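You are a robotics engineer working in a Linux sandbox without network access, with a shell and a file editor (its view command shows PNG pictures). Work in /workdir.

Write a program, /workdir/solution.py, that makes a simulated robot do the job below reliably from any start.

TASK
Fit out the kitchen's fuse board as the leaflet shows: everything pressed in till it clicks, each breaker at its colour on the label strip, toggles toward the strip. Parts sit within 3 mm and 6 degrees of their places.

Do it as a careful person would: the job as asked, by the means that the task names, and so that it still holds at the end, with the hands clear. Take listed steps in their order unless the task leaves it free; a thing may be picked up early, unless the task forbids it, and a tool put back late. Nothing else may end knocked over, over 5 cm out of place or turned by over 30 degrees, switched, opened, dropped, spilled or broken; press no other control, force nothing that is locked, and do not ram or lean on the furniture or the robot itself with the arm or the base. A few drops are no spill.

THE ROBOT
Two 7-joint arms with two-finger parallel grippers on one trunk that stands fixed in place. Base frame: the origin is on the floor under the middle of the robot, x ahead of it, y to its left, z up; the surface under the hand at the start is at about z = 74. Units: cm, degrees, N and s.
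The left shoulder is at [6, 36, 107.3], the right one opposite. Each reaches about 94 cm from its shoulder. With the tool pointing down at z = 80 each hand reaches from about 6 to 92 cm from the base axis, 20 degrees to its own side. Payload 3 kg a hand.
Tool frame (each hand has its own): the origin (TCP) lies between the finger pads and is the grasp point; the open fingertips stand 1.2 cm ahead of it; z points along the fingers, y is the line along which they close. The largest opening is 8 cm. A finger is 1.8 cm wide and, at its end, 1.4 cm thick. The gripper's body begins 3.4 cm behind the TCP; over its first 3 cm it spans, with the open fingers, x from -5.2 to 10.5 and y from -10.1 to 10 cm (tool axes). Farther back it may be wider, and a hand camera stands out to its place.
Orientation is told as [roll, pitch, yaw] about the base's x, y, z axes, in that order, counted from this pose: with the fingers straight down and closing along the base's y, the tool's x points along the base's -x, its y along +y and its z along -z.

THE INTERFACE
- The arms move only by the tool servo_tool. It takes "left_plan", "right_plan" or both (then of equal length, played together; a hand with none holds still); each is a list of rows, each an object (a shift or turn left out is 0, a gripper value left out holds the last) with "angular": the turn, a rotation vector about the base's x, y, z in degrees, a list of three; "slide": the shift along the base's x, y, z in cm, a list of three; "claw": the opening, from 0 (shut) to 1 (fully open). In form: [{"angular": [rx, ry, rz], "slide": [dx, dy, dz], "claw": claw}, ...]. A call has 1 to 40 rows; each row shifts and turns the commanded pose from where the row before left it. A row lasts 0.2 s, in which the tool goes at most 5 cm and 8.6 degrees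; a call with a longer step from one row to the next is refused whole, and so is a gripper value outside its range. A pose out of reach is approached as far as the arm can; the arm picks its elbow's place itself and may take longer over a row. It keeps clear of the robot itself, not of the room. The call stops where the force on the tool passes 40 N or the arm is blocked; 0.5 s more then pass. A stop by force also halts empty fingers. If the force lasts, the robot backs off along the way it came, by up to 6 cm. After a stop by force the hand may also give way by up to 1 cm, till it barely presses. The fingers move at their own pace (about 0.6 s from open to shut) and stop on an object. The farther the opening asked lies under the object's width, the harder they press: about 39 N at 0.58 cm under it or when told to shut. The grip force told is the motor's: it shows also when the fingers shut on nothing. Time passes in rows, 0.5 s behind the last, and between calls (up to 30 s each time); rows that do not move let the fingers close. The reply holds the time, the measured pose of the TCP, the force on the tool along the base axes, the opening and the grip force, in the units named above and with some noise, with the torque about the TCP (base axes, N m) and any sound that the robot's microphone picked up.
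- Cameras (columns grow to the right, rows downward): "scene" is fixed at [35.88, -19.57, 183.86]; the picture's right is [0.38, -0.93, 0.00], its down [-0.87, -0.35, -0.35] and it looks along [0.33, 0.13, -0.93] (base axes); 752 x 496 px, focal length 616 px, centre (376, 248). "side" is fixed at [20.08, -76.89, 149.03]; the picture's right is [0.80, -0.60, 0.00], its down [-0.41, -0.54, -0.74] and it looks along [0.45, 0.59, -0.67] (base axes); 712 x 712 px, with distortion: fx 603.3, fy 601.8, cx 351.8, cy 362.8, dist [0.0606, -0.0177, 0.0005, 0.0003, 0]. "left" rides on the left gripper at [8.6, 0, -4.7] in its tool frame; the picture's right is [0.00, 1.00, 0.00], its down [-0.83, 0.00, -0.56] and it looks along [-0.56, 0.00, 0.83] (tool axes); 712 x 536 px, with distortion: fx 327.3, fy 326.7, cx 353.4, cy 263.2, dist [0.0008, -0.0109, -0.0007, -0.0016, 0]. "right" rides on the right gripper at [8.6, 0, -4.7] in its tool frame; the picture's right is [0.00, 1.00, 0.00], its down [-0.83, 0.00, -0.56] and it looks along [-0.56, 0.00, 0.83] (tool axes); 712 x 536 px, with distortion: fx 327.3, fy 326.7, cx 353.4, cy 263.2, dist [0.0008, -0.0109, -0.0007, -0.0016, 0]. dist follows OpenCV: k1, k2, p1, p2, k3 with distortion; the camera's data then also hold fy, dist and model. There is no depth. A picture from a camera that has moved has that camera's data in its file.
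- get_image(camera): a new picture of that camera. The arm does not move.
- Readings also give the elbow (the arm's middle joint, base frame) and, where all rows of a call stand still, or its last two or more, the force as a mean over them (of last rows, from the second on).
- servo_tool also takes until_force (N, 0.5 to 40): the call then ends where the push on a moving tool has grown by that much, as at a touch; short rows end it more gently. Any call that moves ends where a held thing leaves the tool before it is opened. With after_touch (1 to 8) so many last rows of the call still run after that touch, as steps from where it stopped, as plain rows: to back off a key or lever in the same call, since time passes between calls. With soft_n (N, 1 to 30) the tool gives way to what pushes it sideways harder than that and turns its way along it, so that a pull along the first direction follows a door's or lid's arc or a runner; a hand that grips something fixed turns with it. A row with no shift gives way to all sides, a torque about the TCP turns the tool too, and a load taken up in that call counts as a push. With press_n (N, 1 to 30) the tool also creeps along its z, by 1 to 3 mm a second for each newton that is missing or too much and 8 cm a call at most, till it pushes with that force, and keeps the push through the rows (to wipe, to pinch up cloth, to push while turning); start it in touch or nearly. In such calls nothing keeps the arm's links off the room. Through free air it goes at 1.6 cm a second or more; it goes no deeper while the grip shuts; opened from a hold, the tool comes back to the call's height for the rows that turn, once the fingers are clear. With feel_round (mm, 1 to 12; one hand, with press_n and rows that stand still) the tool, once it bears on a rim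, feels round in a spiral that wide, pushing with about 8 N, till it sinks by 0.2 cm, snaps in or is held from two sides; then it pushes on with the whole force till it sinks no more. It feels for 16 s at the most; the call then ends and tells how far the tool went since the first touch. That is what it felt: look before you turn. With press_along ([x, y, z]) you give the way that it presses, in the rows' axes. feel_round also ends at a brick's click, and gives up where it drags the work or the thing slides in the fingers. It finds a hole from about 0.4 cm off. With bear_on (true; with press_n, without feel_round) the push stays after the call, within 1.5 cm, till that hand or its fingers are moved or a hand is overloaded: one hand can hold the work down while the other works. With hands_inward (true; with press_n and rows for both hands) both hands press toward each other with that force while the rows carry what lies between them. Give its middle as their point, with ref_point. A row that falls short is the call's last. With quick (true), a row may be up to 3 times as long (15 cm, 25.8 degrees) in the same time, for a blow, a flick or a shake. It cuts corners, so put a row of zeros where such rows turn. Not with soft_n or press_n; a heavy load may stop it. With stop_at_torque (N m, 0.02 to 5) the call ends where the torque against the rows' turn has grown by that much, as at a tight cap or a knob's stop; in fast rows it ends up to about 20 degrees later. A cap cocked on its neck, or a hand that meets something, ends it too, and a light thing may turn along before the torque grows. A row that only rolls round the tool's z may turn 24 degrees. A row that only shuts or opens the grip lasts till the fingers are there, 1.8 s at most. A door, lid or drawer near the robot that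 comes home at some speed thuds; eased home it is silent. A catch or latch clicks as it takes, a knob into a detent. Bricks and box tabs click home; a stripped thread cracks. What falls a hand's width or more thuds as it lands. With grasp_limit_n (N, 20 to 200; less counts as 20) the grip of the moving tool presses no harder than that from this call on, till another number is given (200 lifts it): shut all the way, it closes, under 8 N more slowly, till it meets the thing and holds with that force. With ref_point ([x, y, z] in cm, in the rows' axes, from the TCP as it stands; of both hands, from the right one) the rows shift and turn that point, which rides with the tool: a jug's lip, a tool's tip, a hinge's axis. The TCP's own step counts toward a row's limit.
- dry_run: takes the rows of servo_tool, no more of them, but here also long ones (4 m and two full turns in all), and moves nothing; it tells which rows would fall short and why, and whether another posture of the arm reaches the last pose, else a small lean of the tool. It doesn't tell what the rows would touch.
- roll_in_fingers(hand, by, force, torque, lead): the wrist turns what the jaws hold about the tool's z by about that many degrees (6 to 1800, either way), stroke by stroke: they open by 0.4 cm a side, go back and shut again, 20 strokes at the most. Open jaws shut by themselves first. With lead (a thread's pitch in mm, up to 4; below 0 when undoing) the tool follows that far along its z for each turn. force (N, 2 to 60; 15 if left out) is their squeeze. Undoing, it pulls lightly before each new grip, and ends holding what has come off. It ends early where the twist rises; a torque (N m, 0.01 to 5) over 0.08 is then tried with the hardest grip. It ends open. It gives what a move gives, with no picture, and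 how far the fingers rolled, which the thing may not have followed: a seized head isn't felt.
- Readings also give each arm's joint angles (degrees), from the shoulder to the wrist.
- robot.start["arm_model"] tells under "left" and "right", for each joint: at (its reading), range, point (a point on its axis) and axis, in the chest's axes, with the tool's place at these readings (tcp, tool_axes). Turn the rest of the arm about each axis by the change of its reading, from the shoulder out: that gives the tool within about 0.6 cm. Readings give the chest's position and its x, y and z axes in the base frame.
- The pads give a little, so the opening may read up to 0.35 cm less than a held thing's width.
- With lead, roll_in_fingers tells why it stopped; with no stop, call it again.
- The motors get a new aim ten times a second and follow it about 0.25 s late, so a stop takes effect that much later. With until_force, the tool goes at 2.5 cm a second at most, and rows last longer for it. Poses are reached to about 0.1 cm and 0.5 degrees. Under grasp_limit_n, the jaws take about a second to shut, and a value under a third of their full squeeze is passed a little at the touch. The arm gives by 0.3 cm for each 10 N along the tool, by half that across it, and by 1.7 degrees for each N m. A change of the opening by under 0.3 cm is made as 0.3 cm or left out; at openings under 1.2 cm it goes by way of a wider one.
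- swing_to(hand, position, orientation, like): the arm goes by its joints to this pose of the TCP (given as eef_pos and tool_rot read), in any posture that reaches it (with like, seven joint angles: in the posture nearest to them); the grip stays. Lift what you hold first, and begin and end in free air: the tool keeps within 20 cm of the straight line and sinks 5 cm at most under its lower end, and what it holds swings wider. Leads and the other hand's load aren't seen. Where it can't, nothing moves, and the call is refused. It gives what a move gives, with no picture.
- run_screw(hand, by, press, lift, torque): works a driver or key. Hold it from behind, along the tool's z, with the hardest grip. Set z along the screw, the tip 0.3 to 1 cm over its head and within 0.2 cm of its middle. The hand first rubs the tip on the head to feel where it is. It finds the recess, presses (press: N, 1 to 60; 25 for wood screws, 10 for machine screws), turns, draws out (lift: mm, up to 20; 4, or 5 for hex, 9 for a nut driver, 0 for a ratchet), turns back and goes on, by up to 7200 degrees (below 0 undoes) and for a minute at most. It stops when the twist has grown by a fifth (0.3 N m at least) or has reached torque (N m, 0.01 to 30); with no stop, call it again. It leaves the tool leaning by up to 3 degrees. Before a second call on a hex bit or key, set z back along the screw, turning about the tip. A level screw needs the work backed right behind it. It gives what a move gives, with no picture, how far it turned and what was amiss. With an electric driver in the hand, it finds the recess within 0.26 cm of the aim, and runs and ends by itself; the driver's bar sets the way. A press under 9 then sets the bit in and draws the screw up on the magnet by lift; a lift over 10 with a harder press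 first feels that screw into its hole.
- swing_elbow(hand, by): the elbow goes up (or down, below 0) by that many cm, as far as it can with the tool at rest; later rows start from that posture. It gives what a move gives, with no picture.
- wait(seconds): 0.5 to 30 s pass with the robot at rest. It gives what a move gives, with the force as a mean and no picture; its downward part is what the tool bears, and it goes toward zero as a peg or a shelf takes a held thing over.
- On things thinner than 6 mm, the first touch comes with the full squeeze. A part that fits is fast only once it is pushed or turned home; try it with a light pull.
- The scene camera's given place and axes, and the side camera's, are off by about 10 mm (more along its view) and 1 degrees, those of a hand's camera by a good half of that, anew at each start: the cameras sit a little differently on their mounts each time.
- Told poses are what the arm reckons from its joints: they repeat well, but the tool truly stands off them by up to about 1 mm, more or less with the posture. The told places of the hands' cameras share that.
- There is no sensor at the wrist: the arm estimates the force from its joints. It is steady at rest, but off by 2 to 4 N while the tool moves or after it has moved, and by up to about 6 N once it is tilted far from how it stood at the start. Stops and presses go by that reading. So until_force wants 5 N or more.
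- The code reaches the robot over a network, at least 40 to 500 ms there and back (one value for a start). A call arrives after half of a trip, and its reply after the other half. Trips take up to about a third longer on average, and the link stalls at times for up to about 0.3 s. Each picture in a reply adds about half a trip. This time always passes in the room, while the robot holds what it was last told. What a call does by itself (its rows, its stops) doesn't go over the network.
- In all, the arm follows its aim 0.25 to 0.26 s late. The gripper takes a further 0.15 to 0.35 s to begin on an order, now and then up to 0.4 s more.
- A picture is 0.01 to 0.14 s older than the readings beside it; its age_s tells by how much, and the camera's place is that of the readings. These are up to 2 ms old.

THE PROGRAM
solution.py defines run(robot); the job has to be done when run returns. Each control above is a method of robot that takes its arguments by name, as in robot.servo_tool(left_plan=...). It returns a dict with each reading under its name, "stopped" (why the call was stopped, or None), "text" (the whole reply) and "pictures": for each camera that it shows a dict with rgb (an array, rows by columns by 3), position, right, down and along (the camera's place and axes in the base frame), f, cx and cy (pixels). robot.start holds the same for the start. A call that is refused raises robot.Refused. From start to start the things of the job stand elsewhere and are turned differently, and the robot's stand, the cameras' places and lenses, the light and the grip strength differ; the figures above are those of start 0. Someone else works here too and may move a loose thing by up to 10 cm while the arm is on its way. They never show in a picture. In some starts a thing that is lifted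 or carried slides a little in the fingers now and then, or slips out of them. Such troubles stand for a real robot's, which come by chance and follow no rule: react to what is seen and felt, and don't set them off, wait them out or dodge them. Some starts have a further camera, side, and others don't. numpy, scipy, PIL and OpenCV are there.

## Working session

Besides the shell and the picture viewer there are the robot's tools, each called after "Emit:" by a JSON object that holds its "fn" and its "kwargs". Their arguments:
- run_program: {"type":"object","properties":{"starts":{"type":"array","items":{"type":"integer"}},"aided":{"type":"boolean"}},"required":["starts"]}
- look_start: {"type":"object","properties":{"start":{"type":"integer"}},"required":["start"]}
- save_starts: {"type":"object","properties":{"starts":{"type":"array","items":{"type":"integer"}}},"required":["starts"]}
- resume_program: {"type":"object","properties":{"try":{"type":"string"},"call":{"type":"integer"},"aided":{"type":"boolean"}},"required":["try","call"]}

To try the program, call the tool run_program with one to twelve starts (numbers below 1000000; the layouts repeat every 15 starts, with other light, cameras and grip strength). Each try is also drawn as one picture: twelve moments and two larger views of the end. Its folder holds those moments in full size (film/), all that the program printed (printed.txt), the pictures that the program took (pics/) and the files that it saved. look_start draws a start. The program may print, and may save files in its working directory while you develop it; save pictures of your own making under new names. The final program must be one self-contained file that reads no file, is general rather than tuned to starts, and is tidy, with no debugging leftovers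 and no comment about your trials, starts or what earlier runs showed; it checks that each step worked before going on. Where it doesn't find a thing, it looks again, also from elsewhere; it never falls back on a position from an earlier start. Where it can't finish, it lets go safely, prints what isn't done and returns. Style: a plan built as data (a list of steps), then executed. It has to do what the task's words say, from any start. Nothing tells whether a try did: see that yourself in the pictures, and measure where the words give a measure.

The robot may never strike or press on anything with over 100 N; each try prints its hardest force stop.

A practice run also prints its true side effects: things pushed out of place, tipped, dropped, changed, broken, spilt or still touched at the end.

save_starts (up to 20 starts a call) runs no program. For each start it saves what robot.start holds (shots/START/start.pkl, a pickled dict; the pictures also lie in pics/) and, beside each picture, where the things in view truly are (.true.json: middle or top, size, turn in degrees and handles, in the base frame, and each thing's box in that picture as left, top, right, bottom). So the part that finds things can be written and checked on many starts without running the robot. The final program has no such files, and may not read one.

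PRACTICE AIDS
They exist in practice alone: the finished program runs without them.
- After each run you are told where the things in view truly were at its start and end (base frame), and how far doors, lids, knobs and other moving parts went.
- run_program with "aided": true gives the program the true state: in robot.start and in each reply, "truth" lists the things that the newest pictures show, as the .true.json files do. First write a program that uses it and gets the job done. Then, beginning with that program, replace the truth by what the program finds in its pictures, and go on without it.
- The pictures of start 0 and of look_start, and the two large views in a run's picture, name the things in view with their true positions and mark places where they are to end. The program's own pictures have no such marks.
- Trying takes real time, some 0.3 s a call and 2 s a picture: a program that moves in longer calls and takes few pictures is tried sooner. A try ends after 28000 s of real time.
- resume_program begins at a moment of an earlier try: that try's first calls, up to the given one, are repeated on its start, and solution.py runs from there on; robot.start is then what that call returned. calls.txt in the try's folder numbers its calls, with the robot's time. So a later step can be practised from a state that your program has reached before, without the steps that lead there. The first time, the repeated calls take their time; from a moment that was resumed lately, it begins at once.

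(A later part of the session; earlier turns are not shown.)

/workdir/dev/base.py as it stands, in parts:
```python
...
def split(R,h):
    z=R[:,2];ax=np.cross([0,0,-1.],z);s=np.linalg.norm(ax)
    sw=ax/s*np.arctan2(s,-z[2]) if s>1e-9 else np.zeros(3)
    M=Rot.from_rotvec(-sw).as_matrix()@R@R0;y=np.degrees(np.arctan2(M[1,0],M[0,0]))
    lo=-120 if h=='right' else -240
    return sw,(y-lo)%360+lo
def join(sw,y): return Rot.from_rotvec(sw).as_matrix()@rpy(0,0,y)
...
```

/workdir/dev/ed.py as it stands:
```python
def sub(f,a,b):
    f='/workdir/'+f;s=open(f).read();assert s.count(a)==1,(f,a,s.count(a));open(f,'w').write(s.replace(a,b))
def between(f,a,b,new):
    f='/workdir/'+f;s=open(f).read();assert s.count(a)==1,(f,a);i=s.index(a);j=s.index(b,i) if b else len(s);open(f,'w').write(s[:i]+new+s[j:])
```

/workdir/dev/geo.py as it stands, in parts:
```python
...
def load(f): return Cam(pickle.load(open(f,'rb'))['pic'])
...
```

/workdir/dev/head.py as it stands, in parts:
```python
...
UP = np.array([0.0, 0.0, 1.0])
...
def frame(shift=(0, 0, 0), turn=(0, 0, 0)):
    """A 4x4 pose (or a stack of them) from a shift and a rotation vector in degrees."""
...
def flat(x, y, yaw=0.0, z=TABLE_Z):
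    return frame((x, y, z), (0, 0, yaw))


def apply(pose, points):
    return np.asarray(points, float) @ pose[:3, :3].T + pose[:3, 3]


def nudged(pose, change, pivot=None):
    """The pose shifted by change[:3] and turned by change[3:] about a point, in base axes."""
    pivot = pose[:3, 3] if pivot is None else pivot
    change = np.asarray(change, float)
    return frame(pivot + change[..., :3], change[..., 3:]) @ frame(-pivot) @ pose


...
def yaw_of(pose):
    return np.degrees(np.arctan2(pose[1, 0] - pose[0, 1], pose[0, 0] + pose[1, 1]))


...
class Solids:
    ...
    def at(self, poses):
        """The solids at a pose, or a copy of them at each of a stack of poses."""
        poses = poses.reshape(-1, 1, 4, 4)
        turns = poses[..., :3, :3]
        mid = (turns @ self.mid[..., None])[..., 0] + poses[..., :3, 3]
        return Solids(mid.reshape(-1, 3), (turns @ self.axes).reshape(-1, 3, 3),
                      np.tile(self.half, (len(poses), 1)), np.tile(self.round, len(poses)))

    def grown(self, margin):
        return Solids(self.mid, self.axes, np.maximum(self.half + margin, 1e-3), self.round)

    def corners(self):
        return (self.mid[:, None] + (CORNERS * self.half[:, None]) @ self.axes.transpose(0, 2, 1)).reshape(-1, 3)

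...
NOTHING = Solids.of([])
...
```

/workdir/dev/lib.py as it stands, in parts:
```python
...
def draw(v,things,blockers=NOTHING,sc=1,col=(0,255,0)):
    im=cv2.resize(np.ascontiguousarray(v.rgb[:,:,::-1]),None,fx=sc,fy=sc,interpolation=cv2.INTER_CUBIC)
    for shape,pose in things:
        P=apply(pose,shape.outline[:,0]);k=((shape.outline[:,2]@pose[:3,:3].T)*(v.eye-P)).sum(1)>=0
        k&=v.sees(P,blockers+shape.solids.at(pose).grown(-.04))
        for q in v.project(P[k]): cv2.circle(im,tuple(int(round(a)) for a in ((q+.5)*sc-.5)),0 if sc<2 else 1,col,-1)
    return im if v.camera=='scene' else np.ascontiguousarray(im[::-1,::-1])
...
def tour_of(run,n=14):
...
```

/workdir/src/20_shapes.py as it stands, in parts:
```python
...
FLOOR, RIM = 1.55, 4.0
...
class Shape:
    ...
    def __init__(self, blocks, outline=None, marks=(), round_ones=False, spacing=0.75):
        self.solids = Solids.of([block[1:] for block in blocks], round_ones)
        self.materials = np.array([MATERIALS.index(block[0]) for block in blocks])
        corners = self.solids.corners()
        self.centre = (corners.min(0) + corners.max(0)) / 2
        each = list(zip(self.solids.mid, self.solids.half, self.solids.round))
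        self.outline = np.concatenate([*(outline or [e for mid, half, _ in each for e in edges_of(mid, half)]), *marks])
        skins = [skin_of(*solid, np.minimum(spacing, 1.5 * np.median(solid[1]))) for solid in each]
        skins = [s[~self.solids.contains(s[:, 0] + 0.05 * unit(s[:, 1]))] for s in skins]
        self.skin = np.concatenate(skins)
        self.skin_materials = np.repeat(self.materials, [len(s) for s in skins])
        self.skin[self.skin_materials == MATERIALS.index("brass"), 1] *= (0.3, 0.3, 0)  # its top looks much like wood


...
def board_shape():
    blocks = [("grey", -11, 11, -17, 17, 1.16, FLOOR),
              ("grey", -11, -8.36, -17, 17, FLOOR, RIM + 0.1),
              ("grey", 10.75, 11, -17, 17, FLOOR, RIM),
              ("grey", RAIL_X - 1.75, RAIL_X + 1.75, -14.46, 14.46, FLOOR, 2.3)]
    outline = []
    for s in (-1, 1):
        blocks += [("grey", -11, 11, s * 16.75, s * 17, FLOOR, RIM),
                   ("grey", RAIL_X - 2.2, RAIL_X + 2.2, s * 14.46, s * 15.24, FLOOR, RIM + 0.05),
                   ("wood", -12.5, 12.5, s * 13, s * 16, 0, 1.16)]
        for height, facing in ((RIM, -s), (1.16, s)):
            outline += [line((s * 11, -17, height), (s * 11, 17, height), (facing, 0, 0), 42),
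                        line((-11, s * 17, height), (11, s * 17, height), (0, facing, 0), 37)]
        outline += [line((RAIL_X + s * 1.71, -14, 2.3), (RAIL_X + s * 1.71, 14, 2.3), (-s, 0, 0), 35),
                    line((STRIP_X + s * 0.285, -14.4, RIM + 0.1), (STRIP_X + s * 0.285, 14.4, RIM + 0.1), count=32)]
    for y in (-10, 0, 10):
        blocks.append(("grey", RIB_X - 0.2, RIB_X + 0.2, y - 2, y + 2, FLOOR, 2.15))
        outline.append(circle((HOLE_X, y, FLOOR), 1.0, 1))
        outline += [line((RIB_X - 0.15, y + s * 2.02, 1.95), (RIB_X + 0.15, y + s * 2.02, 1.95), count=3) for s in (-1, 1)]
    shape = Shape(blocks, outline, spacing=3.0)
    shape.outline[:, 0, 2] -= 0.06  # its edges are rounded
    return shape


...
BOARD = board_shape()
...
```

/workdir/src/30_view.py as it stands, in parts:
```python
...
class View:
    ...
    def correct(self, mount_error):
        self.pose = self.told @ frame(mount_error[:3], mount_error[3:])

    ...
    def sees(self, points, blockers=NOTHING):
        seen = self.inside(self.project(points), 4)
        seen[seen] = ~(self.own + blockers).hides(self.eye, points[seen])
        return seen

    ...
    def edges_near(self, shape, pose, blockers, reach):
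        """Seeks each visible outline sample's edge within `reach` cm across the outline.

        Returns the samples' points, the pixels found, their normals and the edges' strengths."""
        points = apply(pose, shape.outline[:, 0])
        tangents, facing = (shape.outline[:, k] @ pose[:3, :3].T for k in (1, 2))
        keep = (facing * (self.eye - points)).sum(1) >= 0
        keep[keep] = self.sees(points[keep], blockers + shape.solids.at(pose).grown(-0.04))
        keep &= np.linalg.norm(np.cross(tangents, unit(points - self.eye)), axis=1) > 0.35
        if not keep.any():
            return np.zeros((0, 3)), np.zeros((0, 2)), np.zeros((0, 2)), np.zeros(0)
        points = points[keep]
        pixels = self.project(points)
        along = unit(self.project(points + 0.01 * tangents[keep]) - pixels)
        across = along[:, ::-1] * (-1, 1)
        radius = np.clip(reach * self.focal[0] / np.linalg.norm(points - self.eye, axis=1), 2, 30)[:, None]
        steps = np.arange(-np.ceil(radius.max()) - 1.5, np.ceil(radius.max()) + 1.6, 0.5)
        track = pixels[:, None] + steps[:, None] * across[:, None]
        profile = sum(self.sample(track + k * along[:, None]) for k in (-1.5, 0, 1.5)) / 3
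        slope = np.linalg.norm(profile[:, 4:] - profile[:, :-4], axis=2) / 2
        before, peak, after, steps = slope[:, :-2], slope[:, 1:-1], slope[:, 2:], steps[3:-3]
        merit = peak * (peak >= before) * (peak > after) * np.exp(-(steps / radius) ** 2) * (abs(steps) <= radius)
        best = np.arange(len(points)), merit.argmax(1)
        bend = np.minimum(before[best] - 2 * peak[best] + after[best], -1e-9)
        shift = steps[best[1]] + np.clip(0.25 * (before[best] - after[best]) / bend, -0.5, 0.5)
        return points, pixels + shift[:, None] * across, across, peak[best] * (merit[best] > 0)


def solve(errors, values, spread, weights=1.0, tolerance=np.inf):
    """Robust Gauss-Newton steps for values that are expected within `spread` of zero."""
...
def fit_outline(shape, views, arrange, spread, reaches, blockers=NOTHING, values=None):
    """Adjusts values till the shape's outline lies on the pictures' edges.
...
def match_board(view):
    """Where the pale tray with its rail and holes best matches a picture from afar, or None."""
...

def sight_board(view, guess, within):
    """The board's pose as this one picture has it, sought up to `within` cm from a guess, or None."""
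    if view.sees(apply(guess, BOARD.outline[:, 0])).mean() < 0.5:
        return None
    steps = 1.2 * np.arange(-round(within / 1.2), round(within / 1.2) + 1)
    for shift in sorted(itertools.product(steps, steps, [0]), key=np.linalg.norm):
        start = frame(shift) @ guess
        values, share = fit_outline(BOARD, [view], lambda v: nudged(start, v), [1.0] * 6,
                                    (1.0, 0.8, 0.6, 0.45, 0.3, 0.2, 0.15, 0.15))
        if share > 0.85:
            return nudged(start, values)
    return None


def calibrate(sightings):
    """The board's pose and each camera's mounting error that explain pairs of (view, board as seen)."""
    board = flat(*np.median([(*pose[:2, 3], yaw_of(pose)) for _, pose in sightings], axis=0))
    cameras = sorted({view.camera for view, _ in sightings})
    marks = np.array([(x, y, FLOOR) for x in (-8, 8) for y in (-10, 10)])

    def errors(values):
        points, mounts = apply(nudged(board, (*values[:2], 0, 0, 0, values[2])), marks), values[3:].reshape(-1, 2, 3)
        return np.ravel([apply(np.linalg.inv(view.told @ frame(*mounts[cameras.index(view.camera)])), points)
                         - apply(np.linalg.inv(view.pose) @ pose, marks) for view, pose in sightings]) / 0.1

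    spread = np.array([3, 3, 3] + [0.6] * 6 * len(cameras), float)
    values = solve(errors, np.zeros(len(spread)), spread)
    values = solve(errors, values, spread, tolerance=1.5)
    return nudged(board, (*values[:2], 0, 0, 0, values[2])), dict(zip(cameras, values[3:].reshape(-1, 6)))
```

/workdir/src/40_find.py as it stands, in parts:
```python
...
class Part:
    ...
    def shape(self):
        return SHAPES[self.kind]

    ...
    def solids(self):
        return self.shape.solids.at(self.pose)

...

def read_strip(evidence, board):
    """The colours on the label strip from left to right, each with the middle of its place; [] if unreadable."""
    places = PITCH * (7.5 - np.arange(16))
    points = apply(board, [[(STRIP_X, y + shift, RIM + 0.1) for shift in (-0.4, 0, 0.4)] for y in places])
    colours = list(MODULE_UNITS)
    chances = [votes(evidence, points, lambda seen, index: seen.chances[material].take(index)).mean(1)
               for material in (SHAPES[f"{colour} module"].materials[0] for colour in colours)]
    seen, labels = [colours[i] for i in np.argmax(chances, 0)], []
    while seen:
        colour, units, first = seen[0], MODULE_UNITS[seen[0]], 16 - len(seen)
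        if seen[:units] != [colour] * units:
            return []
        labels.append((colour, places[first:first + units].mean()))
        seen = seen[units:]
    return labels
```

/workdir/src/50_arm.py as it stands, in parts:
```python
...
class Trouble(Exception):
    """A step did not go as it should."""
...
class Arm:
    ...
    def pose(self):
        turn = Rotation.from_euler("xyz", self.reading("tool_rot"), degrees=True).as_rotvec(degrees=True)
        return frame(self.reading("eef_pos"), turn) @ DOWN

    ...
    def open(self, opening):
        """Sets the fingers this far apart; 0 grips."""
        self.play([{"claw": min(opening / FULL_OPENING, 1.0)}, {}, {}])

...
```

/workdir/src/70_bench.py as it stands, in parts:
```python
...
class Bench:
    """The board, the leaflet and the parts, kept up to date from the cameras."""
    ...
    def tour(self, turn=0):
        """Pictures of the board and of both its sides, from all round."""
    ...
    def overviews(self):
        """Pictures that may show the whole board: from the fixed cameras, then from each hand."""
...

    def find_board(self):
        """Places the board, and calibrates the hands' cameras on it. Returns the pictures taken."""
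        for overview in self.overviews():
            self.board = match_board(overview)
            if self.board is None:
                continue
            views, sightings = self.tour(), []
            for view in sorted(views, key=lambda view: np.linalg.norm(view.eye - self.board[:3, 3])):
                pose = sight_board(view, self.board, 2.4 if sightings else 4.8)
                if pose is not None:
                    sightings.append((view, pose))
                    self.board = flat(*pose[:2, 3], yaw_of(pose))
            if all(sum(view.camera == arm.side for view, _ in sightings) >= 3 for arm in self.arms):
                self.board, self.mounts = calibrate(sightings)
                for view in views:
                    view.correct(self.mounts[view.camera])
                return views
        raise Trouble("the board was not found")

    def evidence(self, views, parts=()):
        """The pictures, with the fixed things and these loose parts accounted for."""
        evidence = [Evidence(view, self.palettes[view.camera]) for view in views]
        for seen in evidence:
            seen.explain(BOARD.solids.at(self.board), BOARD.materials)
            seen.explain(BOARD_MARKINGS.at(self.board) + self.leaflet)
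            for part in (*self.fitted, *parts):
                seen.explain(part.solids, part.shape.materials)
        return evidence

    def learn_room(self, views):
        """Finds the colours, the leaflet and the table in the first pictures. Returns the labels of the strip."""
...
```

View /workdir/v/a.png

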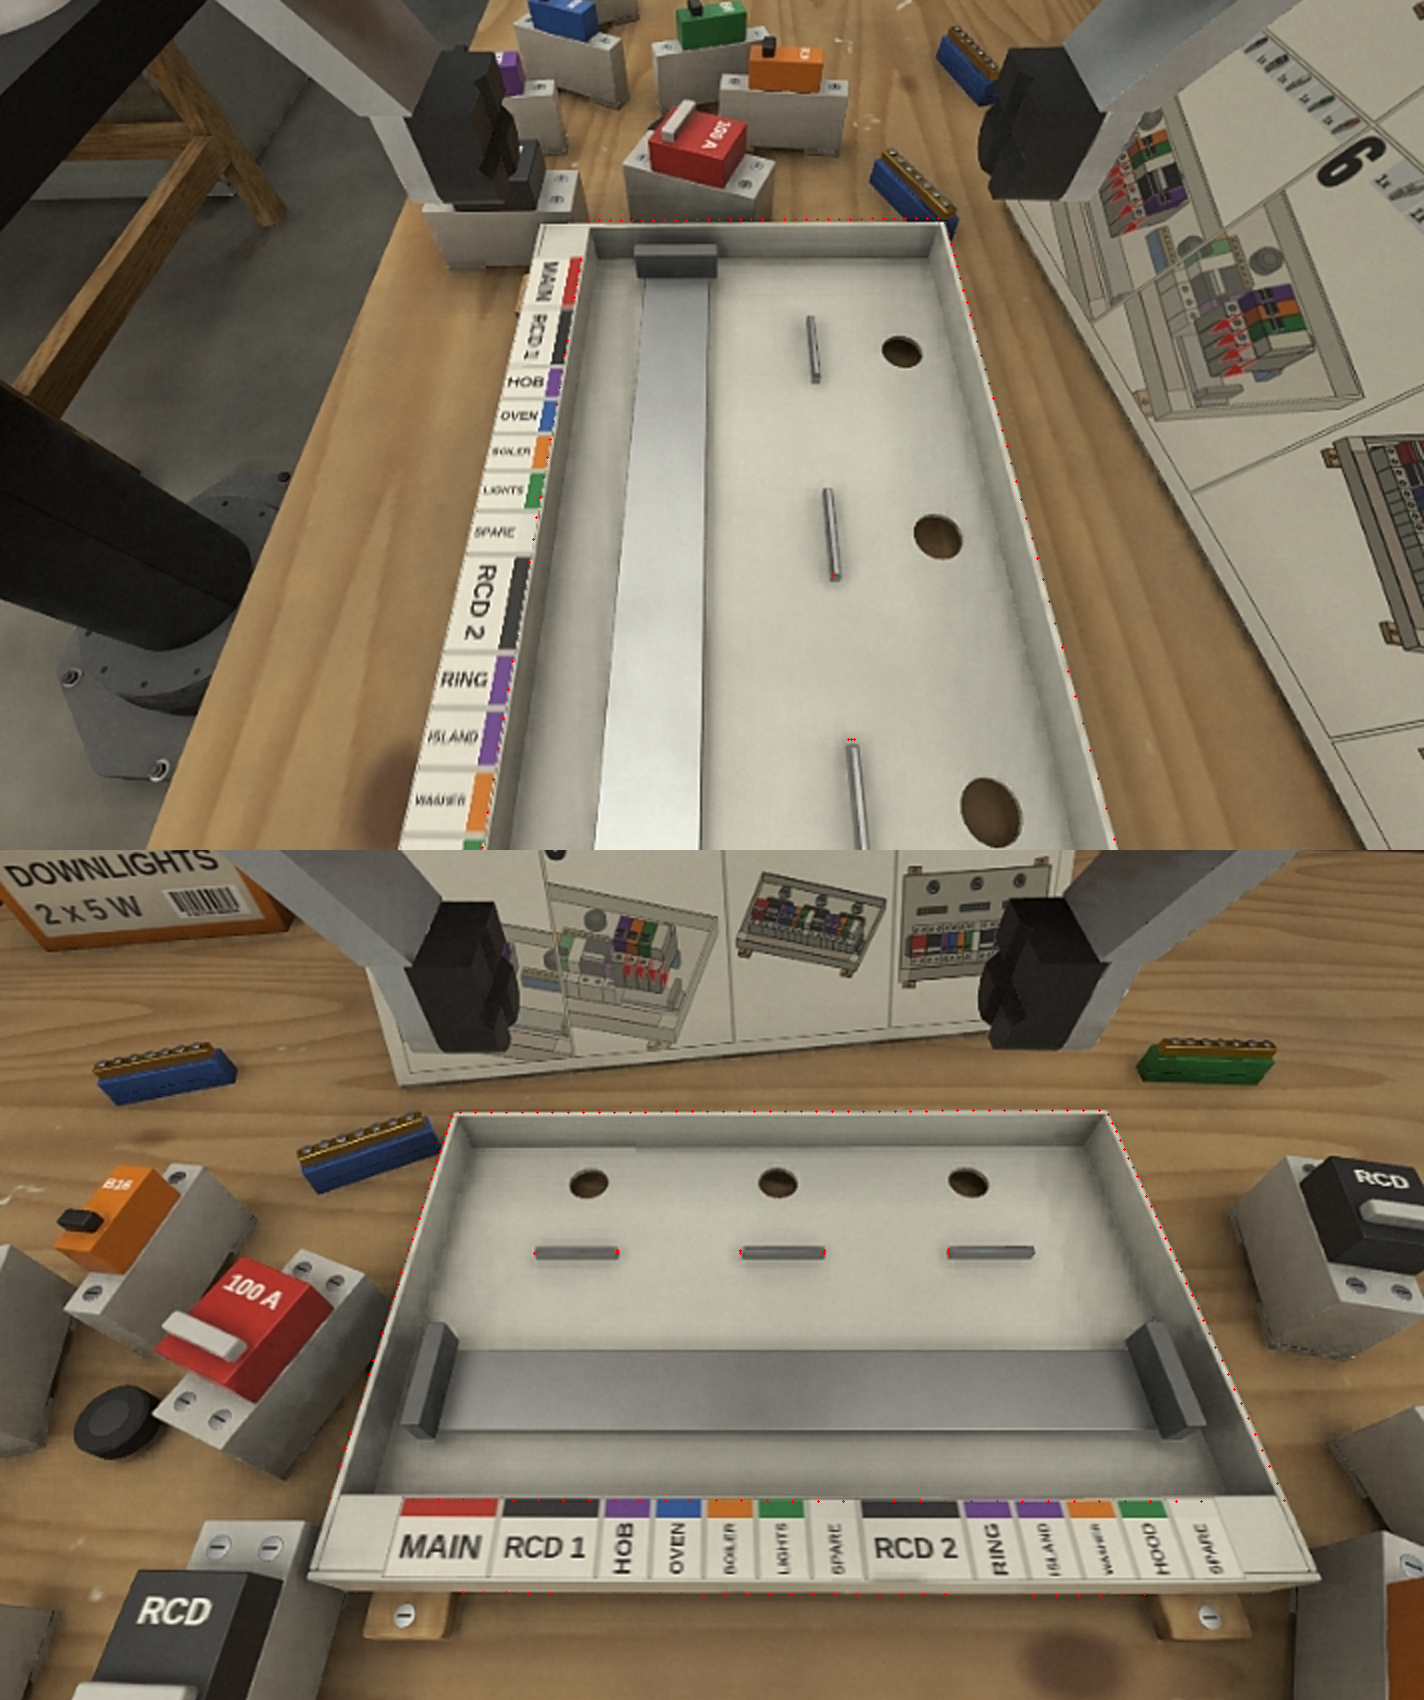

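```bash
cd /workdir; cat > /tmp/e.py <<'E'
exec(open('/workdir/dev/ed.py').read())
sub('src/20_shapes.py',"""        corners = self.solids.corners()
""","""        self.core, corners = self.solids.grown(-0.04), self.solids.corners()
""")
sub('src/20_shapes.py',"""    shape.outline[:, 0, 2] -= 0.06  # its edges are rounded
""","""    shape.outline[:, 0, 2] -= 0.06  # its edges are rounded
    shape.core.mid = shape.core.mid - 0.06 * UP
""")
sub('src/30_view.py',"blockers + shape.solids.at(pose).grown(-0.04))","blockers + shape.core.at(pose))")
between('src/30_view.py','def sight_board','',
'''def sight_board(view, guess, within):
    """The board's pose in this picture's camera frame, sought up to `within` cm from a guess, or None."""
    if view.sees(apply(guess, BOARD.outline[:, 0])).mean() < 0.6:
        return None
    steps = 1.2 * np.arange(-round(within / 1.2), round(within / 1.2) + 1)
    for shift in sorted(itertools.product(steps, steps, (0, -1.5, 1.5)), key=np.linalg.norm):
        start = frame(view.pose[:3, :3] @ shift) @ guess
        values, share = fit_outline(BOARD, [view], lambda v: nudged(start, v), [1.0] * 6,
                                    (1.0, 0.8, 0.6, 0.45, 0.3, 0.2, 0.15, 0.15))
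        if share > 0.87:
            return np.linalg.inv(view.pose) @ nudged(start, values)
    return None


def calibrate(sightings):
    """The board's pose and each camera's mounting error that explain the board as each view saw it."""
    board = flat(*np.median([(*pose[:2, 3], yaw_of(pose)) for pose in
                             (view.told @ seen for view, seen in sightings.items())], axis=0))
    cameras = sorted({view.camera for view in sightings})
    marks = np.array([(x, y, FLOOR) for x in (-8, 8) for y in (-10, 10)])

    def errors(values):
        points, mounts = apply(nudged(board, (*values[:2], 0, 0, 0, values[2])), marks), values[3:].reshape(-1, 2, 3)
        return np.ravel([apply(np.linalg.inv(view.told @ frame(*mounts[cameras.index(view.camera)])), points)
                         - apply(seen, marks) for view, seen in sightings.items()]) / 0.1

    spread = np.array([3, 3, 3] + [0.5, 0.5, 1.0, 0.6, 0.6, 0.6] * len(cameras))
    values = solve(errors, np.zeros(len(spread)), spread)
    values = solve(errors, values, spread, tolerance=1.5)
    return nudged(board, (*values[:2], 0, 0, 0, values[2])), dict(zip(cameras, values[3:].reshape(-1, 6)))
''')
between('src/70_bench.py','    def find_board','    def evidence',
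'''    def place_board(self, views):
        """Places the board and calibrates the hands' cameras on it; returns whether both saw it well."""
        sightings = {}
        for within in (4.8, 0):
            for view in sorted(views, key=lambda view: np.linalg.norm(view.eye - self.board[:3, 3])):
                seen = sight_board(view, self.board, min(within, 1.2) if view.camera in self.mounts else within)
                if seen is not None:
                    sightings[view] = seen
                    self.board, self.mounts = calibrate(sightings)
                    for other in views:
                        other.correct(self.mounts.get(other.camera, np.zeros(6)))
        return all(sum(view.camera == arm.side for view in sightings) >= 3 for arm in self.arms)

    def find_board(self):
        """Seeks the board from afar and then looks at it from all round. Returns the pictures taken."""
        for overview in self.overviews():
            self.board, self.mounts = match_board(overview), {}
            if self.board is not None:
                views = self.tour()
                if self.place_board(views):
                    return views
        raise Trouble("the board was not found")

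''')
sub('src/40_find.py',"0.0))\n\n\n\ndef read_strip","0.0))\n\n\ndef read_strip")
E
python3 /tmp/e.py; sed -i 's/shape.solids.at(pose).grown(-.04)/shape.core.at(pose)/' dev/lib.py
cat > dev/t_cal2.py <<'E'
exec(open('/workdir/dev/lib.py').read())
def P6(T): return '%s/%s'%(T[:3,3].round(2),np.degrees(Rotation.from_matrix(T[:3,:3]).as_rotvec()).round(1))
class FA:
    def __init__(s,side): s.side=side
_c=calibrate;LS=[None]
def calibrate(s): LS[0]=s;return _c(s)
for run in sys.argv[1:]:
    t=time.time();V=tour_of(run);B=flat(75,-7 if int(run.split('start')[1])%15==13 else -17)
    b=Bench.__new__(Bench);b.arms=[FA('right'),FA('left')];b.mounts={};b.board=nudged(B,(1.5,-2,0,0,0,2));b.rng=np.random.default_rng(0);b.fitted=[];b.leaflet=NOTHING
    ok=b.place_board(V)
    r=[np.linalg.norm((v.pose@s-b.board)[:3,3]) for v,s in LS[0].items()]
    print(run,ok,P6(np.linalg.inv(B)@b.board),'R',b.mounts['right'].round(1),'L',b.mounts['left'].round(1),len(r),'res %.2f %.2f'%(np.median(r),max(r)),'t%.0f'%(time.time()-t),''.join(c[:2] for c,_ in b.learn_room(V)))
E
python3 dev/t_cal2.py $(ls runs | grep 016_) 015_start31 015_start34 015_start36
```

```text
016_start17 True [ 0.02 -0.01  0.  ]/[ 0.   0.  -0.1] R [-0.4  0.   1.3  0.3  0.1 -0.3] L [-0.   0.3 -0.1  0.6 -0.1 -0.3] 10 res 0.02 0.05 t3 reblpublorgrwhblpupuorgrwh
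016_start18 True [-0.01 -0.03  0.  ]/[ 0.   0.  -0.2] R [ 0.   0.2 -0.2  0.2 -0.1 -0.1] L [-0.2 -0.1 -0.3 -0.1  0.6 -0.1] 10 res 0.04 0.07 t4 reblpublorgrwhblpupuorgrwh
016_start44 True [ 0.03 -0.    0.  ]/[0. 0. 0.] R [ 0.2 -0.6 -0.   0.4  0.3  0.3] L [ 0.2  0.2  0.6 -0.3  0.6 -0.6] 11 res 0.05 0.11 t3 reblpublorgrwhblpupuorgrwh
016_start45 True [-0.01 -0.04  0.  ]/[0. 0. 0.] R [-0.4  0.5 -0.7 -0.7  0.1  0.1] L [-0.   0.3 -0.5 -0.1 -0.2 -0.2] 11 res 0.02 0.04 t2 reblpublorgrwhblpupuorgrwh
016_start50 True [0.05 0.04 0.  ]/[0.  0.  0.1] R [ 0.2 -0.5  0.9 -0.1 -0.3 -0.1] L [0.5 0.6 1.  0.  0.3 0.2] 11 res 0.03 0.06 t2 reblpublorgrwhblpupuorgrwh
016_start51 True [ 0.01 -0.01  0.  ]/[0.  0.  0.1] R [ 0.3 -0.   1.1 -0.3  0.   0.2] L [-0.2 -0.4  0.4  0.1  0.1 -0.3] 10 res 0.02 0.06 t3 reblpublorgrwhblpupuorgrwh
016_start52 True [ 0.03 -0.02  0.  ]/[0.  0.  0.1] R [ 0.4 -0.1  0.6 -0.   0.3  0.3] L [-0.4 -0.  -0.4  0.4  0.4 -0.3] 9 res 0.04 0.10 t3 reblpublorgrwhblpupuorgrwh
016_start53 True [-0.06 -0.02  0.  ]/[0.  0.  0.1] R [ 0.4  0.6  0.1  0.  -0.3  0.4] L [-0.5  0.4 -0.4  0.4 -0.  -0.1] 12 res 0.04 0.08 t2 reblpublorgrwhblpupuorgrwh
016_start54 True [ 0.01 -0.06  0.  ]/[0. 0. 0.] R [ 0.4  0.1 -1.5  0.1  0.6  0.1] L [-0.3  0.5  0.9  0.5  0.2  0.1] 11 res 0.10 0.13 t2 reblpublorgrwhblpupuorgrwh
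016_start55 True [-0.04 -0.08  0.  ]/[0. 0. 0.] R [ 0.3 -0.1 -1.2  0.2 -0.1 -0.2] L [ 0.1  0.5 -0.6 -0.  -0.3  0.3] 11 res 0.05 0.08 t2 reblpublorgrwhblpupuorgrwh
016_start56 True [-0.01  0.02  0.  ]/[0. 0. 0.] R [-0.1 -0.2  1.2  0.1  0.2  0.3] L [-0.   0.4 -0.5  0.3  0.   0.1] 11 res 0.09 0.12 t3 reblpublorgrwhblpupuorgrwh
016_start58 True [-0.01  0.01  0.  ]/[0. 0. 0.] R [ 0.4  0.4 -0.2 -0.1  0.8  0.2] L [ 0.5  0.9  0.9  0.3 -0.1  0.4] 11 res 0.03 0.07 t3 reblpublorgrwhblpupuorgrwh
015_start31 True [ 0.01 -0.02  0.  ]/[0. 0. 0.] R [-0.1  0.3  1.   0.3 -0.2 -0.3] L [-0.4 -0.1  0.7  0.1  0.1  0. ] 11 res 0.03 0.06 t2 reblpublorgrwhblpupuorgrwh
015_start34 True [-0.03  0.04  0.  ]/[0.  0.  0.1] R [-0.   0.   0.5  0.1  0.3  0.1] L [-0.4  0.2 -0.9 -0.3 -0.1  0.1] 11 res 0.06 0.07 t2 reblpublorgrwhblpupuorgrwh
015_start36 True [ 0.04 -0.04  0.  ]/[ 0.   0.  -0.1] R [ 0.1 -0.4  1.1  0.  -0.1 -0.2] L [ 0.1  0.2 -0.3  0.2 -0.1  0.2] 10 res 0.03 0.06 t3 reblpublorgrwhblpupuorgrwh
```

```bash
cd /workdir; for s in 17 45 56 44; do echo == $s; grep -v '^    c\|^  place\|^  seat\|^  hold\|^parts\|^board\|^  PRESS.*True' runs/016_start$s/log.txt | grep -B1 -A1 '^  !\|dry\|FEEL' | cut -c1-230 | head -32; done
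```

```text
== 17
MOVE c92 for grommet right hole: right grommet [59.54 -9.   74.83] w3.0/4.6 tilt5 head30 st50.7 -> SEAT tilt5 head0 st68.0 cost 1.0 t8.1
  FEEL grommet touch [ 0.04 -0.02  0.67]/[0.1 0.  0.1] end [0.01 0.05 0.19]/[ 0.3 -0.7  0.1]
MOVE c113 for green bar left rib: right green bar [ 90.76 -39.82  75.25] w1.4/4.7 tilt30 head36 st70.0 -> SEAT tilt30 head90 st66.9 cost 10.0 t0.5
  FEEL green bar touch [0.07 0.02 0.9 ]/[ 0.1 -0.2  0. ] end [-0.13  0.1   0.5 ]/[ 6.9 -0.3  0.6]
  PRESS green bar touch [-0.13  0.1   0.5 ]/[ 6.9 -0.3  0.6] end [-0.06  0.12  0.46]/[ 7.1 -0.2  0.6] click False
  FEEL green bar touch [0.04 0.04 1.28]/[ 0.2 -0.2 -0.2] end [0.17 0.09 0.9 ]/[ 4.7 -0.3 -0. ]
  FEEL green bar touch [0.15 0.01 1.05]/[ 0.6 -0.1  0.1] end [-0.1   0.28  0.39]/[5.3 0.6 0.8]
  PRESS green bar touch [-0.1   0.28  0.39]/[5.3 0.6 0.8] end [-0.07  0.32  0.3 ]/[5.3 0.3 0.8] click False
  !press_home: the green bar did not click
MOVE c185 for green bar left rib: right green bar [ 91.88 -40.78  75.24] w1.4/3.0 tilt30 head36 st70.1 -> SEAT tilt30 head90 st66.9 cost 8.2 t8.1
  FEEL green bar touch [0.05 0.02 1.23]/[-0.1 -0.1  0. ] end [ 0.06 -0.    0.93]/[ 5.6 -0.3 -0.4]
  FEEL green bar touch [0.05 0.04 1.26]/[-0.  -0.1  0.3] end [-0.07  0.26  0.32]/[0.7 0.1 1.3]
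MOVE c210 for blue bar middle rib: left blue bar [93.7  22.17 75.25] w1.4/4.7 tilt35 head-204 st70.9 -> [59.54 -9.  ] tilt35 head-180 st54.3 cost 22.8 t7.6
--
MOVE c247 for blue bar right rib: left orange module [74.03 13.78 77.63] w4.5/6.1 tilt0 head-53 st63.4 -> [74.54 33.  ] tilt0 head-60 st60.3 cost 24.8 t6.9
    dry left hand would fall short: row 15, 16, 17, 18, 19, 31, 32, 33, 34, 35, 36, 37, 38, 39 (row 15: joint 1, 7 at its end (1 is at the shoulder); short by 1.2 cm and 3.0 degrees; another posture of the arm reaches the last pos
    dry left hand would fall short: row 21, 24 (row 21: joint 1, 7 at its end (1 is at the shoulder); short by 0.4 cm and 3.0 degrees; another posture of the arm reaches the last pose)
    dry left hand would fall short: row 7, 9, 10, 22, 23 (row 7: joint 1 at its end (1 is at the shoulder); short by 0.6 cm and 1.0 degrees; another posture of the arm reaches the last pose)
    dry left hand would fall short: row 7, 9, 10 (row 7: joint 1 at its end (1 is at the shoulder); short by 0.6 cm and 1.0 degrees; another posture of the arm reaches the last pose)
    dry left hand would fall short: row 10, 12, 13 (row 10: joint 1 at its end (1 is at the shoulder); short by 0.4 cm and 1.0 degrees; another posture of the arm reaches the last pose)
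    dry left hand would fall short: row 10, 12, 13 (row 10: joint 1 at its end (1 is at the shoulder); short by 0.4 cm and 1.0 degrees; another posture of the arm reaches the last pose)
    dry left hand would fall short: row 6, 8, 9, 22 (row 6: joint 1 at its end (1 is at the shoulder); short by 0.7 cm and 1.0 degrees; another posture of the arm reaches the last pose)
    dry left hand would fall short: row 6, 8, 9 (row 6: joint 1 at its end (1 is at the shoulder); short by 0.7 cm and 1.0 degrees; another posture of the arm reaches the last pose)
    dry left hand would fall short: row 14, 15, 16, 17, 18, 19, 20, 32, 33, 34, 35, 36, 37, 38, 39 (row 14: joint 1 at its end (1 is at the shoulder); short by 0.6 cm and 3.0 degrees; another posture of the arm reaches the last po
    dry left hand would fall short: row 19, 21, 22 (row 19: joint 1 at its end (1 is at the shoulder); short by 0.6 cm and 3.0 degrees; another posture of the arm reaches the last pose)
    dry left hand would fall short: row 38, 39 (row 38: joint 1, 2 at its end (1 is at the shoulder); short by 1.2 cm and 2.0 degrees; another posture of the arm reaches the last pose)
    dry left hand would fall short: row 30, 31, 32, 33, 34, 35, 36, 37, 38, 39 (row 30: joint 1, 2 at its end (1 is at the shoulder); short by 1.5 cm and 11.0 degrees; another posture of the arm reaches the last pose)
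    dry left hand would fall short: row 12, 13, 15, 22, 23, 24, 25, 26, 27, 28 (row 12: joint 1 at its end (1 is at the shoulder); short by 0.7 cm and 3.0 degrees; another posture of the arm reaches the last pose)
    dry left hand would fall short: row 12, 13, 15 (row 12: joint 1 at its end (1 is at the shoulder); short by 0.7 cm and 3.0 degrees; another posture of the arm reaches the last pose)
  !choose: no grip on the blue bar was found
    dry left hand would fall short: row 21, 22, 23, 24, 25, 26, 28 (row 21: joint 1 at its end (1 is at the shoulder); short by 1.7 cm and 5.0 degrees; another posture of the arm reaches the last pose)
    dry left hand would fall short: row 5, 6, 8, 9, 28, 29, 30, 31, 32, 33 (row 5: joint 1 at its end (1 is at the shoulder); short by 0.5 cm and 0.0 degrees; another posture of the arm reaches the last pose)
== 45
MOVE c36 for grommet left hole: right grommet [ 63.17 -57.76  74.82] w3.0/4.6 tilt15 head74 st54.1 -> SEAT tilt15 head15 st69.7 cost 3.3 t22.7
  FEEL grommet touch [0.04 0.01 0.62]/[ 0.  -0.3  0.2] end [0.21 0.03 0.07]/[ 0.2 -1.1  0.8]
MOVE c57 for grommet middle hole: right grommet [ 86.2  -57.72  74.82] w3.0/4.6 tilt20 head15 st70.0 -> SEAT tilt20 head-0 st65.7 cost 2.4 t1.3
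  FEEL grommet touch [0.01 0.01 0.65]/[-0.2 -0.   0.2] end [0.22 0.01 0.14]/[-0.  -0.8  0.3]
MOVE c79 for grommet right hole: left grommet [74.95 25.2  74.82] w3.0/4.6 tilt10 head-70 st60.5 -> [59.44 -9.07] tilt10 head-15 st59.3 cost 11.0 t8.9
MOVE c95 for grommet right hole: right grommet [59.44 -9.07 74.83] w3.0/4.6 tilt5 head30 st50.6 -> SEAT tilt5 head-0 st67.9 cost 1.0 t8.2
  FEEL grommet touch [-0.05 -0.05  0.61]/[ 0.1  0.1 -0.2] end [0.25 0.02 0.11]/[-0.  -1.   0.3]
MOVE c115 for green bar left rib: right green bar [ 94.51 -38.45  75.25] w7.0/8.0 tilt35 head171 st71.3 -> [ 74.44 -70.57] tilt35 head90 st65.0 cost 17.9 t1.7
MOVE c130 for green bar left rib: right green bar [ 74.44 -70.57  75.25] w1.4/3.0 tilt10 head-0 st66.0 -> SEAT tilt10 head90 st68.8 cost 2.0 t0.6
  FEEL green bar touch [0.18 0.   0.52]/[ 0.1 -0.1 -0.1] end [0.12 0.08 0.07]/[-0.  -0.6 -0.6]
MOVE c152 for blue bar middle rib: left blue bar [82.48 25.4  75.05] w1.4/3.0 tilt2 head-111 st68.7 -> [59.44 -9.07] tilt0 head-90 st62.0 cost 12.4 t8.5
  !set_down: the part left the fingers
MOVE c195 for blue bar middle rib: left blue bar [88.1  11.49 75.25] w1.4/8.0 tilt25 head-183 st71.1 -> [ 59.44 -18.07] tilt25 head-180 st63.5 cost 22.1 t14.4
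MOVE c211 for blue bar middle rib: right blue bar [ 59.44 -18.07  75.25] w1.4/3.0 tilt0 head180 st48.9 -> SEAT tilt0 head90 st66.9 cost 1.7 t7.4
  !choose: no grip on the blue bar was found
  !choose: no grip on the blue bar was found
  !choose: no grip on the blue bar was found
  !choose: no grip on the blue bar was found
  !choose: no grip on the blue bar was found
  !choose: no grip on the blue bar was found
  !choose: no grip on the blue bar was found
== 56
MOVE c36 for grommet left hole: right grommet [ 67.8  -63.96  74.83] w3.0/4.6 tilt20 head38 st57.5 -> SEAT tilt20 head0 st68.9 cost 2.4 t27.2
  FEEL grommet touch [-0.01  0.02  0.31]/[-0.2 -0.4 -0.2] end [ 0.04 -0.03  0.29]/[-0.1 -0.6  0.9]
MOVE c57 for grommet middle hole: right grommet [ 87.42 -45.5   74.82] w3.0/4.6 tilt15 head163 st69.5 -> SEAT tilt15 head180 st67.0 cost 2.1 t1.6
  FEEL grommet touch [ 0.12 -0.07  0.66]/[0.1 0.1 0. ] end [-0.27  0.02  0.15]/[-0.1 -0.3 -0.6]
MOVE c78 for grommet right hole: left grommet [76.77 25.8  74.82] w3.0/4.6 tilt15 head-66 st61.3 -> [59.52 -8.93] tilt15 head0 st58.7 cost 11.2 t11.0
--
MOVE c114 for green bar left rib: right green bar [ 83.23 -42.69  75.25] w7.0/8.0 tilt0 head182 st69.5 -> SEAT tilt0 head180 st70.0 cost 5.5 t1.3
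  FEEL green bar touch [0.03 0.02 0.79]/[ 0.2 -0.3 -0.3] end [-0.24  0.07  0.2 ]/[-0.2  0.7  0.2]
MOVE c137 for blue bar middle rib: left blue bar [83.88 22.33 75.14] w7.0/8.0 tilt10 head-19 st68.0 -> [59.52 -8.93] tilt10 head0 st59.7 cost 10.2 t10.1
  !set_down: the arm did not get there
    dry left hand would fall short: row 36, 37, 38, 39 (row 36: joint 1 at its end (1 is at the shoulder); short by 6.9 cm and 2.0 degrees; another posture of the arm reaches the last pose)
    dry left hand would fall short: row 32, 33, 34, 35, 36, 37, 38, 39 (row 32: joint 1 at its end (1 is at the shoulder); short by 1.0 cm and 4.0 degrees; another posture of the arm reaches the last pose)
    dry left hand would fall short: row 36, 37, 38, 39 (row 36: joint 1 at its end (1 is at the shoulder); short by 2.5 cm and 3.0 degrees; another posture of the arm reaches the last pose)
    dry left hand would fall short: row 34, 35, 36, 37, 38, 39 (row 34: joint 1 at its end (1 is at the shoulder); short by 2.8 cm and 3.0 degrees; another posture of the arm reaches the last pose)
    dry left hand would fall short: row 35, 36, 37, 38, 39 (row 35: joint 1 at its end (1 is at the shoulder); short by 5.5 cm and 2.0 degrees; another posture of the arm reaches the last pose)
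    dry left hand would fall short: row 33, 34, 35, 36, 37, 38, 39 (row 33: joint 1 at its end (1 is at the shoulder); short by 6.1 cm and 5.0 degrees; another posture of the arm reaches the last pose)
    dry left hand would fall short: row 34, 35, 36, 37, 38, 39 (row 34: joint 1 at its end (1 is at the shoulder); short by 1.1 cm and 2.0 degrees; another posture of the arm reaches the last pose)
    dry left hand would fall short: row 33, 34, 35, 36, 37, 38, 39 (row 33: joint 1 at its end (1 is at the shoulder); short by 4.7 cm and 0.0 degrees; another posture of the arm reaches the last pose)
  !choose: no grip on the blue bar was found
    dry left hand would fall short: row 37, 38, 39 (row 37: joint 1 at its end (1 is at the shoulder); short by 2.3 cm and 1.0 degrees; another posture of the arm reaches the last pose)
    dry left hand would fall short: row 31, 32, 33, 34, 35, 36, 37, 38, 39 (row 31: joint 1 at its end (1 is at the shoulder); short by 0.6 cm and 0.0 degrees; another posture of the arm reaches the last pose)
    dry left hand would fall short: row 33, 34, 35, 36, 37, 38, 39 (row 33: joint 1 at its end (1 is at the shoulder); short by 1.8 cm and 7.0 degrees; another posture of the arm reaches the last pose)
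    dry left hand would fall short: row 36 (row 36: joint 1, 2 at its end (1 is at the shoulder); short by 1.1 cm and 0.0 degrees; another posture of the arm reaches the last pose)
    dry left hand would fall short: row 25, 26, 29 (row 25: joint 1 at its end (1 is at the shoulder); short by 2.9 cm and 2.0 degrees; another posture of the arm reaches the last pose)
    dry left hand would fall short: row 24, 25, 26, 27, 29, 30 (row 24: joint 1 at its end (1 is at the shoulder); short by 2.2 cm and 4.0 degrees; another posture of the arm reaches the last pose)
    dry left hand would fall short: row 22, 23, 24, 25, 26, 27, 30 (row 22: joint 1, 7 at its end (1 is at the shoulder); short by 2.3 cm and 0.0 degrees; another posture of the arm reaches the last pose)
    dry left hand would fall short: row 21, 22, 23, 24, 25, 26, 27, 28, 31 (row 21: joint 1 at its end (1 is at the shoulder); short by 0.4 cm and 0.0 degrees; another posture of the arm reaches the last pose)
    dry left hand would fall short: row 26, 27, 28, 29, 30, 31, 32, 33, 34, 35, 36, 37, 38, 39 (row 26: joint 1 at its end (1 is at the shoulder); short by 0.4 cm and 1.0 degrees; another posture of the arm reaches the last pose)
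  !choose: no grip on the blue bar was found
    dry left hand would fall short: row 25, 26, 27, 28, 29, 30, 31, 32, 33, 34, 35, 36, 37, 38, 39 (row 25: joint 1 at its end (1 is at the shoulder); short by 0.7 cm and 4.0 degrees; another posture of the arm reaches the last po
    dry left hand would fall short: row 35, 36, 37, 38, 39 (row 35: joint 1 at its end (1 is at the shoulder); short by 1.8 cm and 2.0 degrees; another posture of the arm reaches the last pose)
    dry left hand would fall short: row 27, 28, 29, 30, 31, 32, 33, 34, 35, 36, 37, 38, 39 (row 27: joint 1 at its end (1 is at the shoulder); short by 2.1 cm and 7.0 degrees; another posture of the arm reaches the last pose)
== 44
MOVE c36 for grommet left hole: right grommet [ 77.53 -60.43  74.83] w3.0/4.6 tilt20 head57 st66.4 -> SEAT tilt20 head0 st69.0 cost 2.2 t25.0
  FEEL grommet touch [ 0.03 -0.02  0.71]/[-0.1  0.  -0.2] end [ 0.03 -0.13  0.25]/[ 0.4 -1.1  1.8]
MOVE c56 for grommet middle hole: right grommet [ 72.8  -54.18  74.83] w3.0/4.6 tilt30 head-63 st69.1 -> SEAT tilt30 head180 st64.0 cost 4.5 t1.5
--
MOVE c91 for grommet right hole: right grommet [ 59.6  -13.43  74.83] w3.0/4.6 tilt5 head30 st48.9 -> SEAT tilt5 head0 st68.1 cost 1.0 t7.5
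  FEEL grommet touch [ 0.09 -0.11  0.54]/[-0.1 -0.  -0.2] end [ 0.09 -0.14  0.12]/[ 0.3 -0.7  0. ]
MOVE c111 for green bar left rib: right green bar [ 93.66 -37.15  75.25] w1.4/8.0 tilt30 head194 st71.5 -> SEAT tilt30 head-90 st66.8 cost 22.4 t1.5
  !take: the fingers did not close on the green bar as they should
  !choose: no grip on the green bar was found
  !choose: no grip on the green bar was found
  !choose: no grip on the green bar was found
  !choose: no grip on the green bar was found
  !choose: no grip on the green bar was found
  !choose: no grip on the green bar was found
```

```bash
cd /workdir; python3 -c "
import pickle,numpy as np
np.set_printoptions(precision=2,suppress=True)
for s in (0,17):
  d=pickle.load(open('shots/%d/start.pkl'%s,'rb'));m=d['arm_model']
  print(d['chest position'],m.keys())
  for h in ('left','right'):
    if s==0:
      for k,v in m[h].items(): print(h,k,v)
    else: print(m[h]['point'][0],m[h]['at'])
"; for s in 17 18 45 52 56; do echo == $s; grep -B3 'left the tool\|left the fingers' runs/016_start$s/log.txt | cut -c1-200 | head -10; done
```

```text
[-0.0, 0.0, 107.3] dict_keys(['left', 'right'])
left at [4.95, -8.73, 3.49, 130.96, 0.63, 57.75, 8.06]
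left range [[-164.0, 164.0], [-99.0, 99.0], [-164.0, 164.0], [6.0, 174.0], [-164.0, 164.0], [-33.0, 179.0], [-209.0, 119.0]]
left point [[6.0, 36.0, 0.0], [6.0, 36.0, 0.0], [1.22, 36.41, 31.23], [9.29, 35.21, 32.48], [45.79, 29.95, 18.97], [45.79, 29.95, 18.97], [54.5, 28.71, 8.27]]
left axis [[0.0, 0.0, -1.0], [0.0864, 0.9963, 0.0], [0.1511, -0.0131, -0.9884], [0.1461, 0.9892, 0.0092], [-0.8373, 0.1187, 0.5337], [0.1403, 0.9901, 0.0], [0.0, 0.0, 1.0]]
left slides [False, False, False, False, False, False, False]
left tcp [54.5, 28.71, -1.73]
left tool_axes [[-1.0, 0.0001, 0.0], [0.0001, 1.0, 0.0], [0.0, 0.0, -1.0]]
right at [10.61, 10.05, 4.5, 112.97, -0.96, 56.99, 15.58]
right range [[-164.0, 164.0], [-99.0, 99.0], [-164.0, 164.0], [6.0, 174.0], [-164.0, 164.0], [-33.0, 179.0], [-209.0, 119.0]]
right point [[6.0, -36.0, 0.0], [6.0, -36.0, 0.0], [11.42, -34.98, 31.12], [19.26, -32.86, 29.68], [54.65, -23.15, 15.69], [54.65, -23.15, 15.69], [63.14, -20.79, 4.99]]
right axis [[0.0, 0.0, 1.0], [-0.1841, 0.9829, 0.0], [0.1715, 0.0321, 0.9847], [-0.2594, 0.9657, 0.0137], [0.8081, 0.2248, -0.5445], [-0.2683, 0.9634, -0.0004], [0.0005, -0.0003, -1.0]]
right slides [False, False, False, False, False, False, False]
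right tcp [63.14, -20.8, -5.01]
right tool_axes [[-1.0, 0.0003, -0.0005], [0.0003, 1.0, -0.0003], [0.0005, -0.0003, -1.0]]
[-0.01, 0.0, 107.31] dict_keys(['left', 'right'])
[6.0, 36.0, 0.0] [5.71, 7.56, 2.11, 113.87, -0.37, 58.54, 7.96]
[6.0, -36.0, 0.0] [8.07, -16.98, 8.45, 136.69, 2.88, 60.06, 14.58]
== 17
    c325 l n9 until=6  [79.02, 21.0, 80.07] [0.1, -5.4, -91.6] F [-0.4, 1.0, 0.2] op 6.06 0.1 t 748.8 ['stops so far: 2, the hardest at 43 N']
    c326 l n2 until=8  [79.09, 21.09, 80.07] [0.0, -4.9, -91.6] F [-0.3, 0.4, 2.1] op 6.06 0.1 t 750.1 ['stops so far: 2, the hardest at 43 N']
    c327 l n3  [79.07, 21.05, 80.06] [0.0, -4.9, -91.6] F [-0.8, 0.7, 2.4] op 4.44 48.3 t 751.8 ['stops so far: 2, the hardest at 43 N']
    c328 l n13  [74.66, 29.23, 89.33] [-0.1, -4.4, -65.6] F [0.8, 0.5, 0.8] op 2.2 0.1 t 754.1 ['heard: thud', 'stops so far: 2, the hardest at 43 N', 'stopped in row 7 (left hand): the held thing lef
  !set_down: the part left the fingers
--
    c641 r n12 until=6  [73.37, -38.43, 79.99] [0.0, -0.1, 94.1] F [0.4, -0.7, 1.1] op 6.09 0.0 t 1427.5 ['stops so far: 3, the hardest at 43 N']
    c642 r n2 until=8  [73.37, -38.45, 80.01] [0.0, -0.1, 94.1] F [0.4, -0.7, 1.0] op 6.09 0.0 t 1428.8 ['stops so far: 3, the hardest at 43 N']
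    c643 r n3  [73.36, -38.44, 80.0] [-0.1, 0.0, 93.7] F [-0.2, -0.8, 0.8] op 4.49 48.0 t 1430.8 ['stops so far: 3, the hardest at 43 N']
    c644 r n9  [73.22, -37.24, 90.32] [0.3, 0.1, 93.8] F [0.2, -0.4, 0.4] op 0.0 37.0 t 1432.7 ['stops so far: 3, the hardest at 43 N', 'stopped in row 4 (right hand): the held thing left the tool; th
== 18
    c274 r n13 until=6  [63.07, 20.54, 80.2] [0.1, -10.1, 97.3] F [-0.2, 0.0, -0.3] op 6.1 0.0 t 554.8 
    c275 r n2 until=8  [63.09, 20.53, 80.15] [0.2, -10.1, 96.7] F [-1.0, 0.2, -0.2] op 6.1 0.1 t 555.8 
    c276 r n3  [63.1, 20.53, 80.16] [0.2, -10.2, 96.7] F [-0.8, 0.4, -0.4] op 4.45 47.9 t 557.8 
    c277 r n15  [63.14, 20.53, 90.73] [0.0, -10.3, 96.7] F [-0.5, 0.6, -0.7] op 0.0 36.4 t 559.4 ['stopped in row 4 (right hand): the held thing left the tool; the commanded pose is now the']
  !press_home: the part left the fingers
--
    c609 l n12  [65.38, 11.71, 89.33] [0.2, 0.0, -119.6] F [1.4, -0.2, -0.2] op 4.51 48.2 t 1223.4 
  hold [0.05 0.   0.  ]/[ 0.5  0.1 -0.1] share 0.90 of 1
    c611 l n2  [65.25, 11.76, 89.29] [-0.1, -0.4, -120.1] F [1.2, -0.2, 0.3] op 4.51 47.8 t 1224.5 
    c612 l n19 until=6  [65.3, 11.79, 81.45] [0.2, -0.7, -120.1] F [0.6, -0.3, 0.9] op 3.5 0.0 t 1228.1 ['stopped in row 17 (left hand): the held thing left the tool; the commanded pose is now the']
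== 45
    c157 l n17 until=6  [82.47, 25.42, 75.77] [1.5, 0.4, -110.2] F [1.2, 0.5, 0.4] op 2.95 0.1 t 363.4 
    c158 l n2 until=8  [82.4, 25.28, 75.88] [1.6, 1.1, -110.2] F [1.2, 1.0, 0.7] op 2.95 0.0 t 364.5 
    c159 l n3  [82.4, 25.29, 75.87] [1.6, 1.1, -110.7] F [1.8, 0.6, 0.7] op 1.32 40.1 t 366.2 
    c160 l n16  [59.5, -9.02, 85.1] [0.1, -0.1, -90.0] F [2.2, -1.5, -0.2] op 0.0 31.3 t 370.2 ['stopped in row 16 (left hand): the held thing left the tool; the commanded pose is now the']
  !set_down: the part left the fingers
== 52
== 56
    c436 l n19 until=6  [85.99, 6.26, 75.73] [0.0, -29.8, -51.4] F [-0.7, -0.4, 0.1] op 6.11 0.0 t 1026.1 
    c437 l n2 until=8  [86.04, 6.27, 75.81] [0.0, -29.8, -51.4] F [-1.0, 0.2, -0.2] op 6.11 0.0 t 1027.4 
    c438 l n3  [86.05, 6.26, 75.83] [0.1, -29.8, -51.4] F [-1.0, 0.2, 0.1] op 1.33 40.2 t 1029.8 
    c439 l n14  [77.21, -0.3, 85.12] [-0.2, -29.3, -44.2] F [-0.3, 0.8, 1.3] op 0.0 30.6 t 1032.2 ['stopped in row 7 (left hand): the held thing left the tool; the commanded pose is now the ']
  !set_down: the part left the fingers
```

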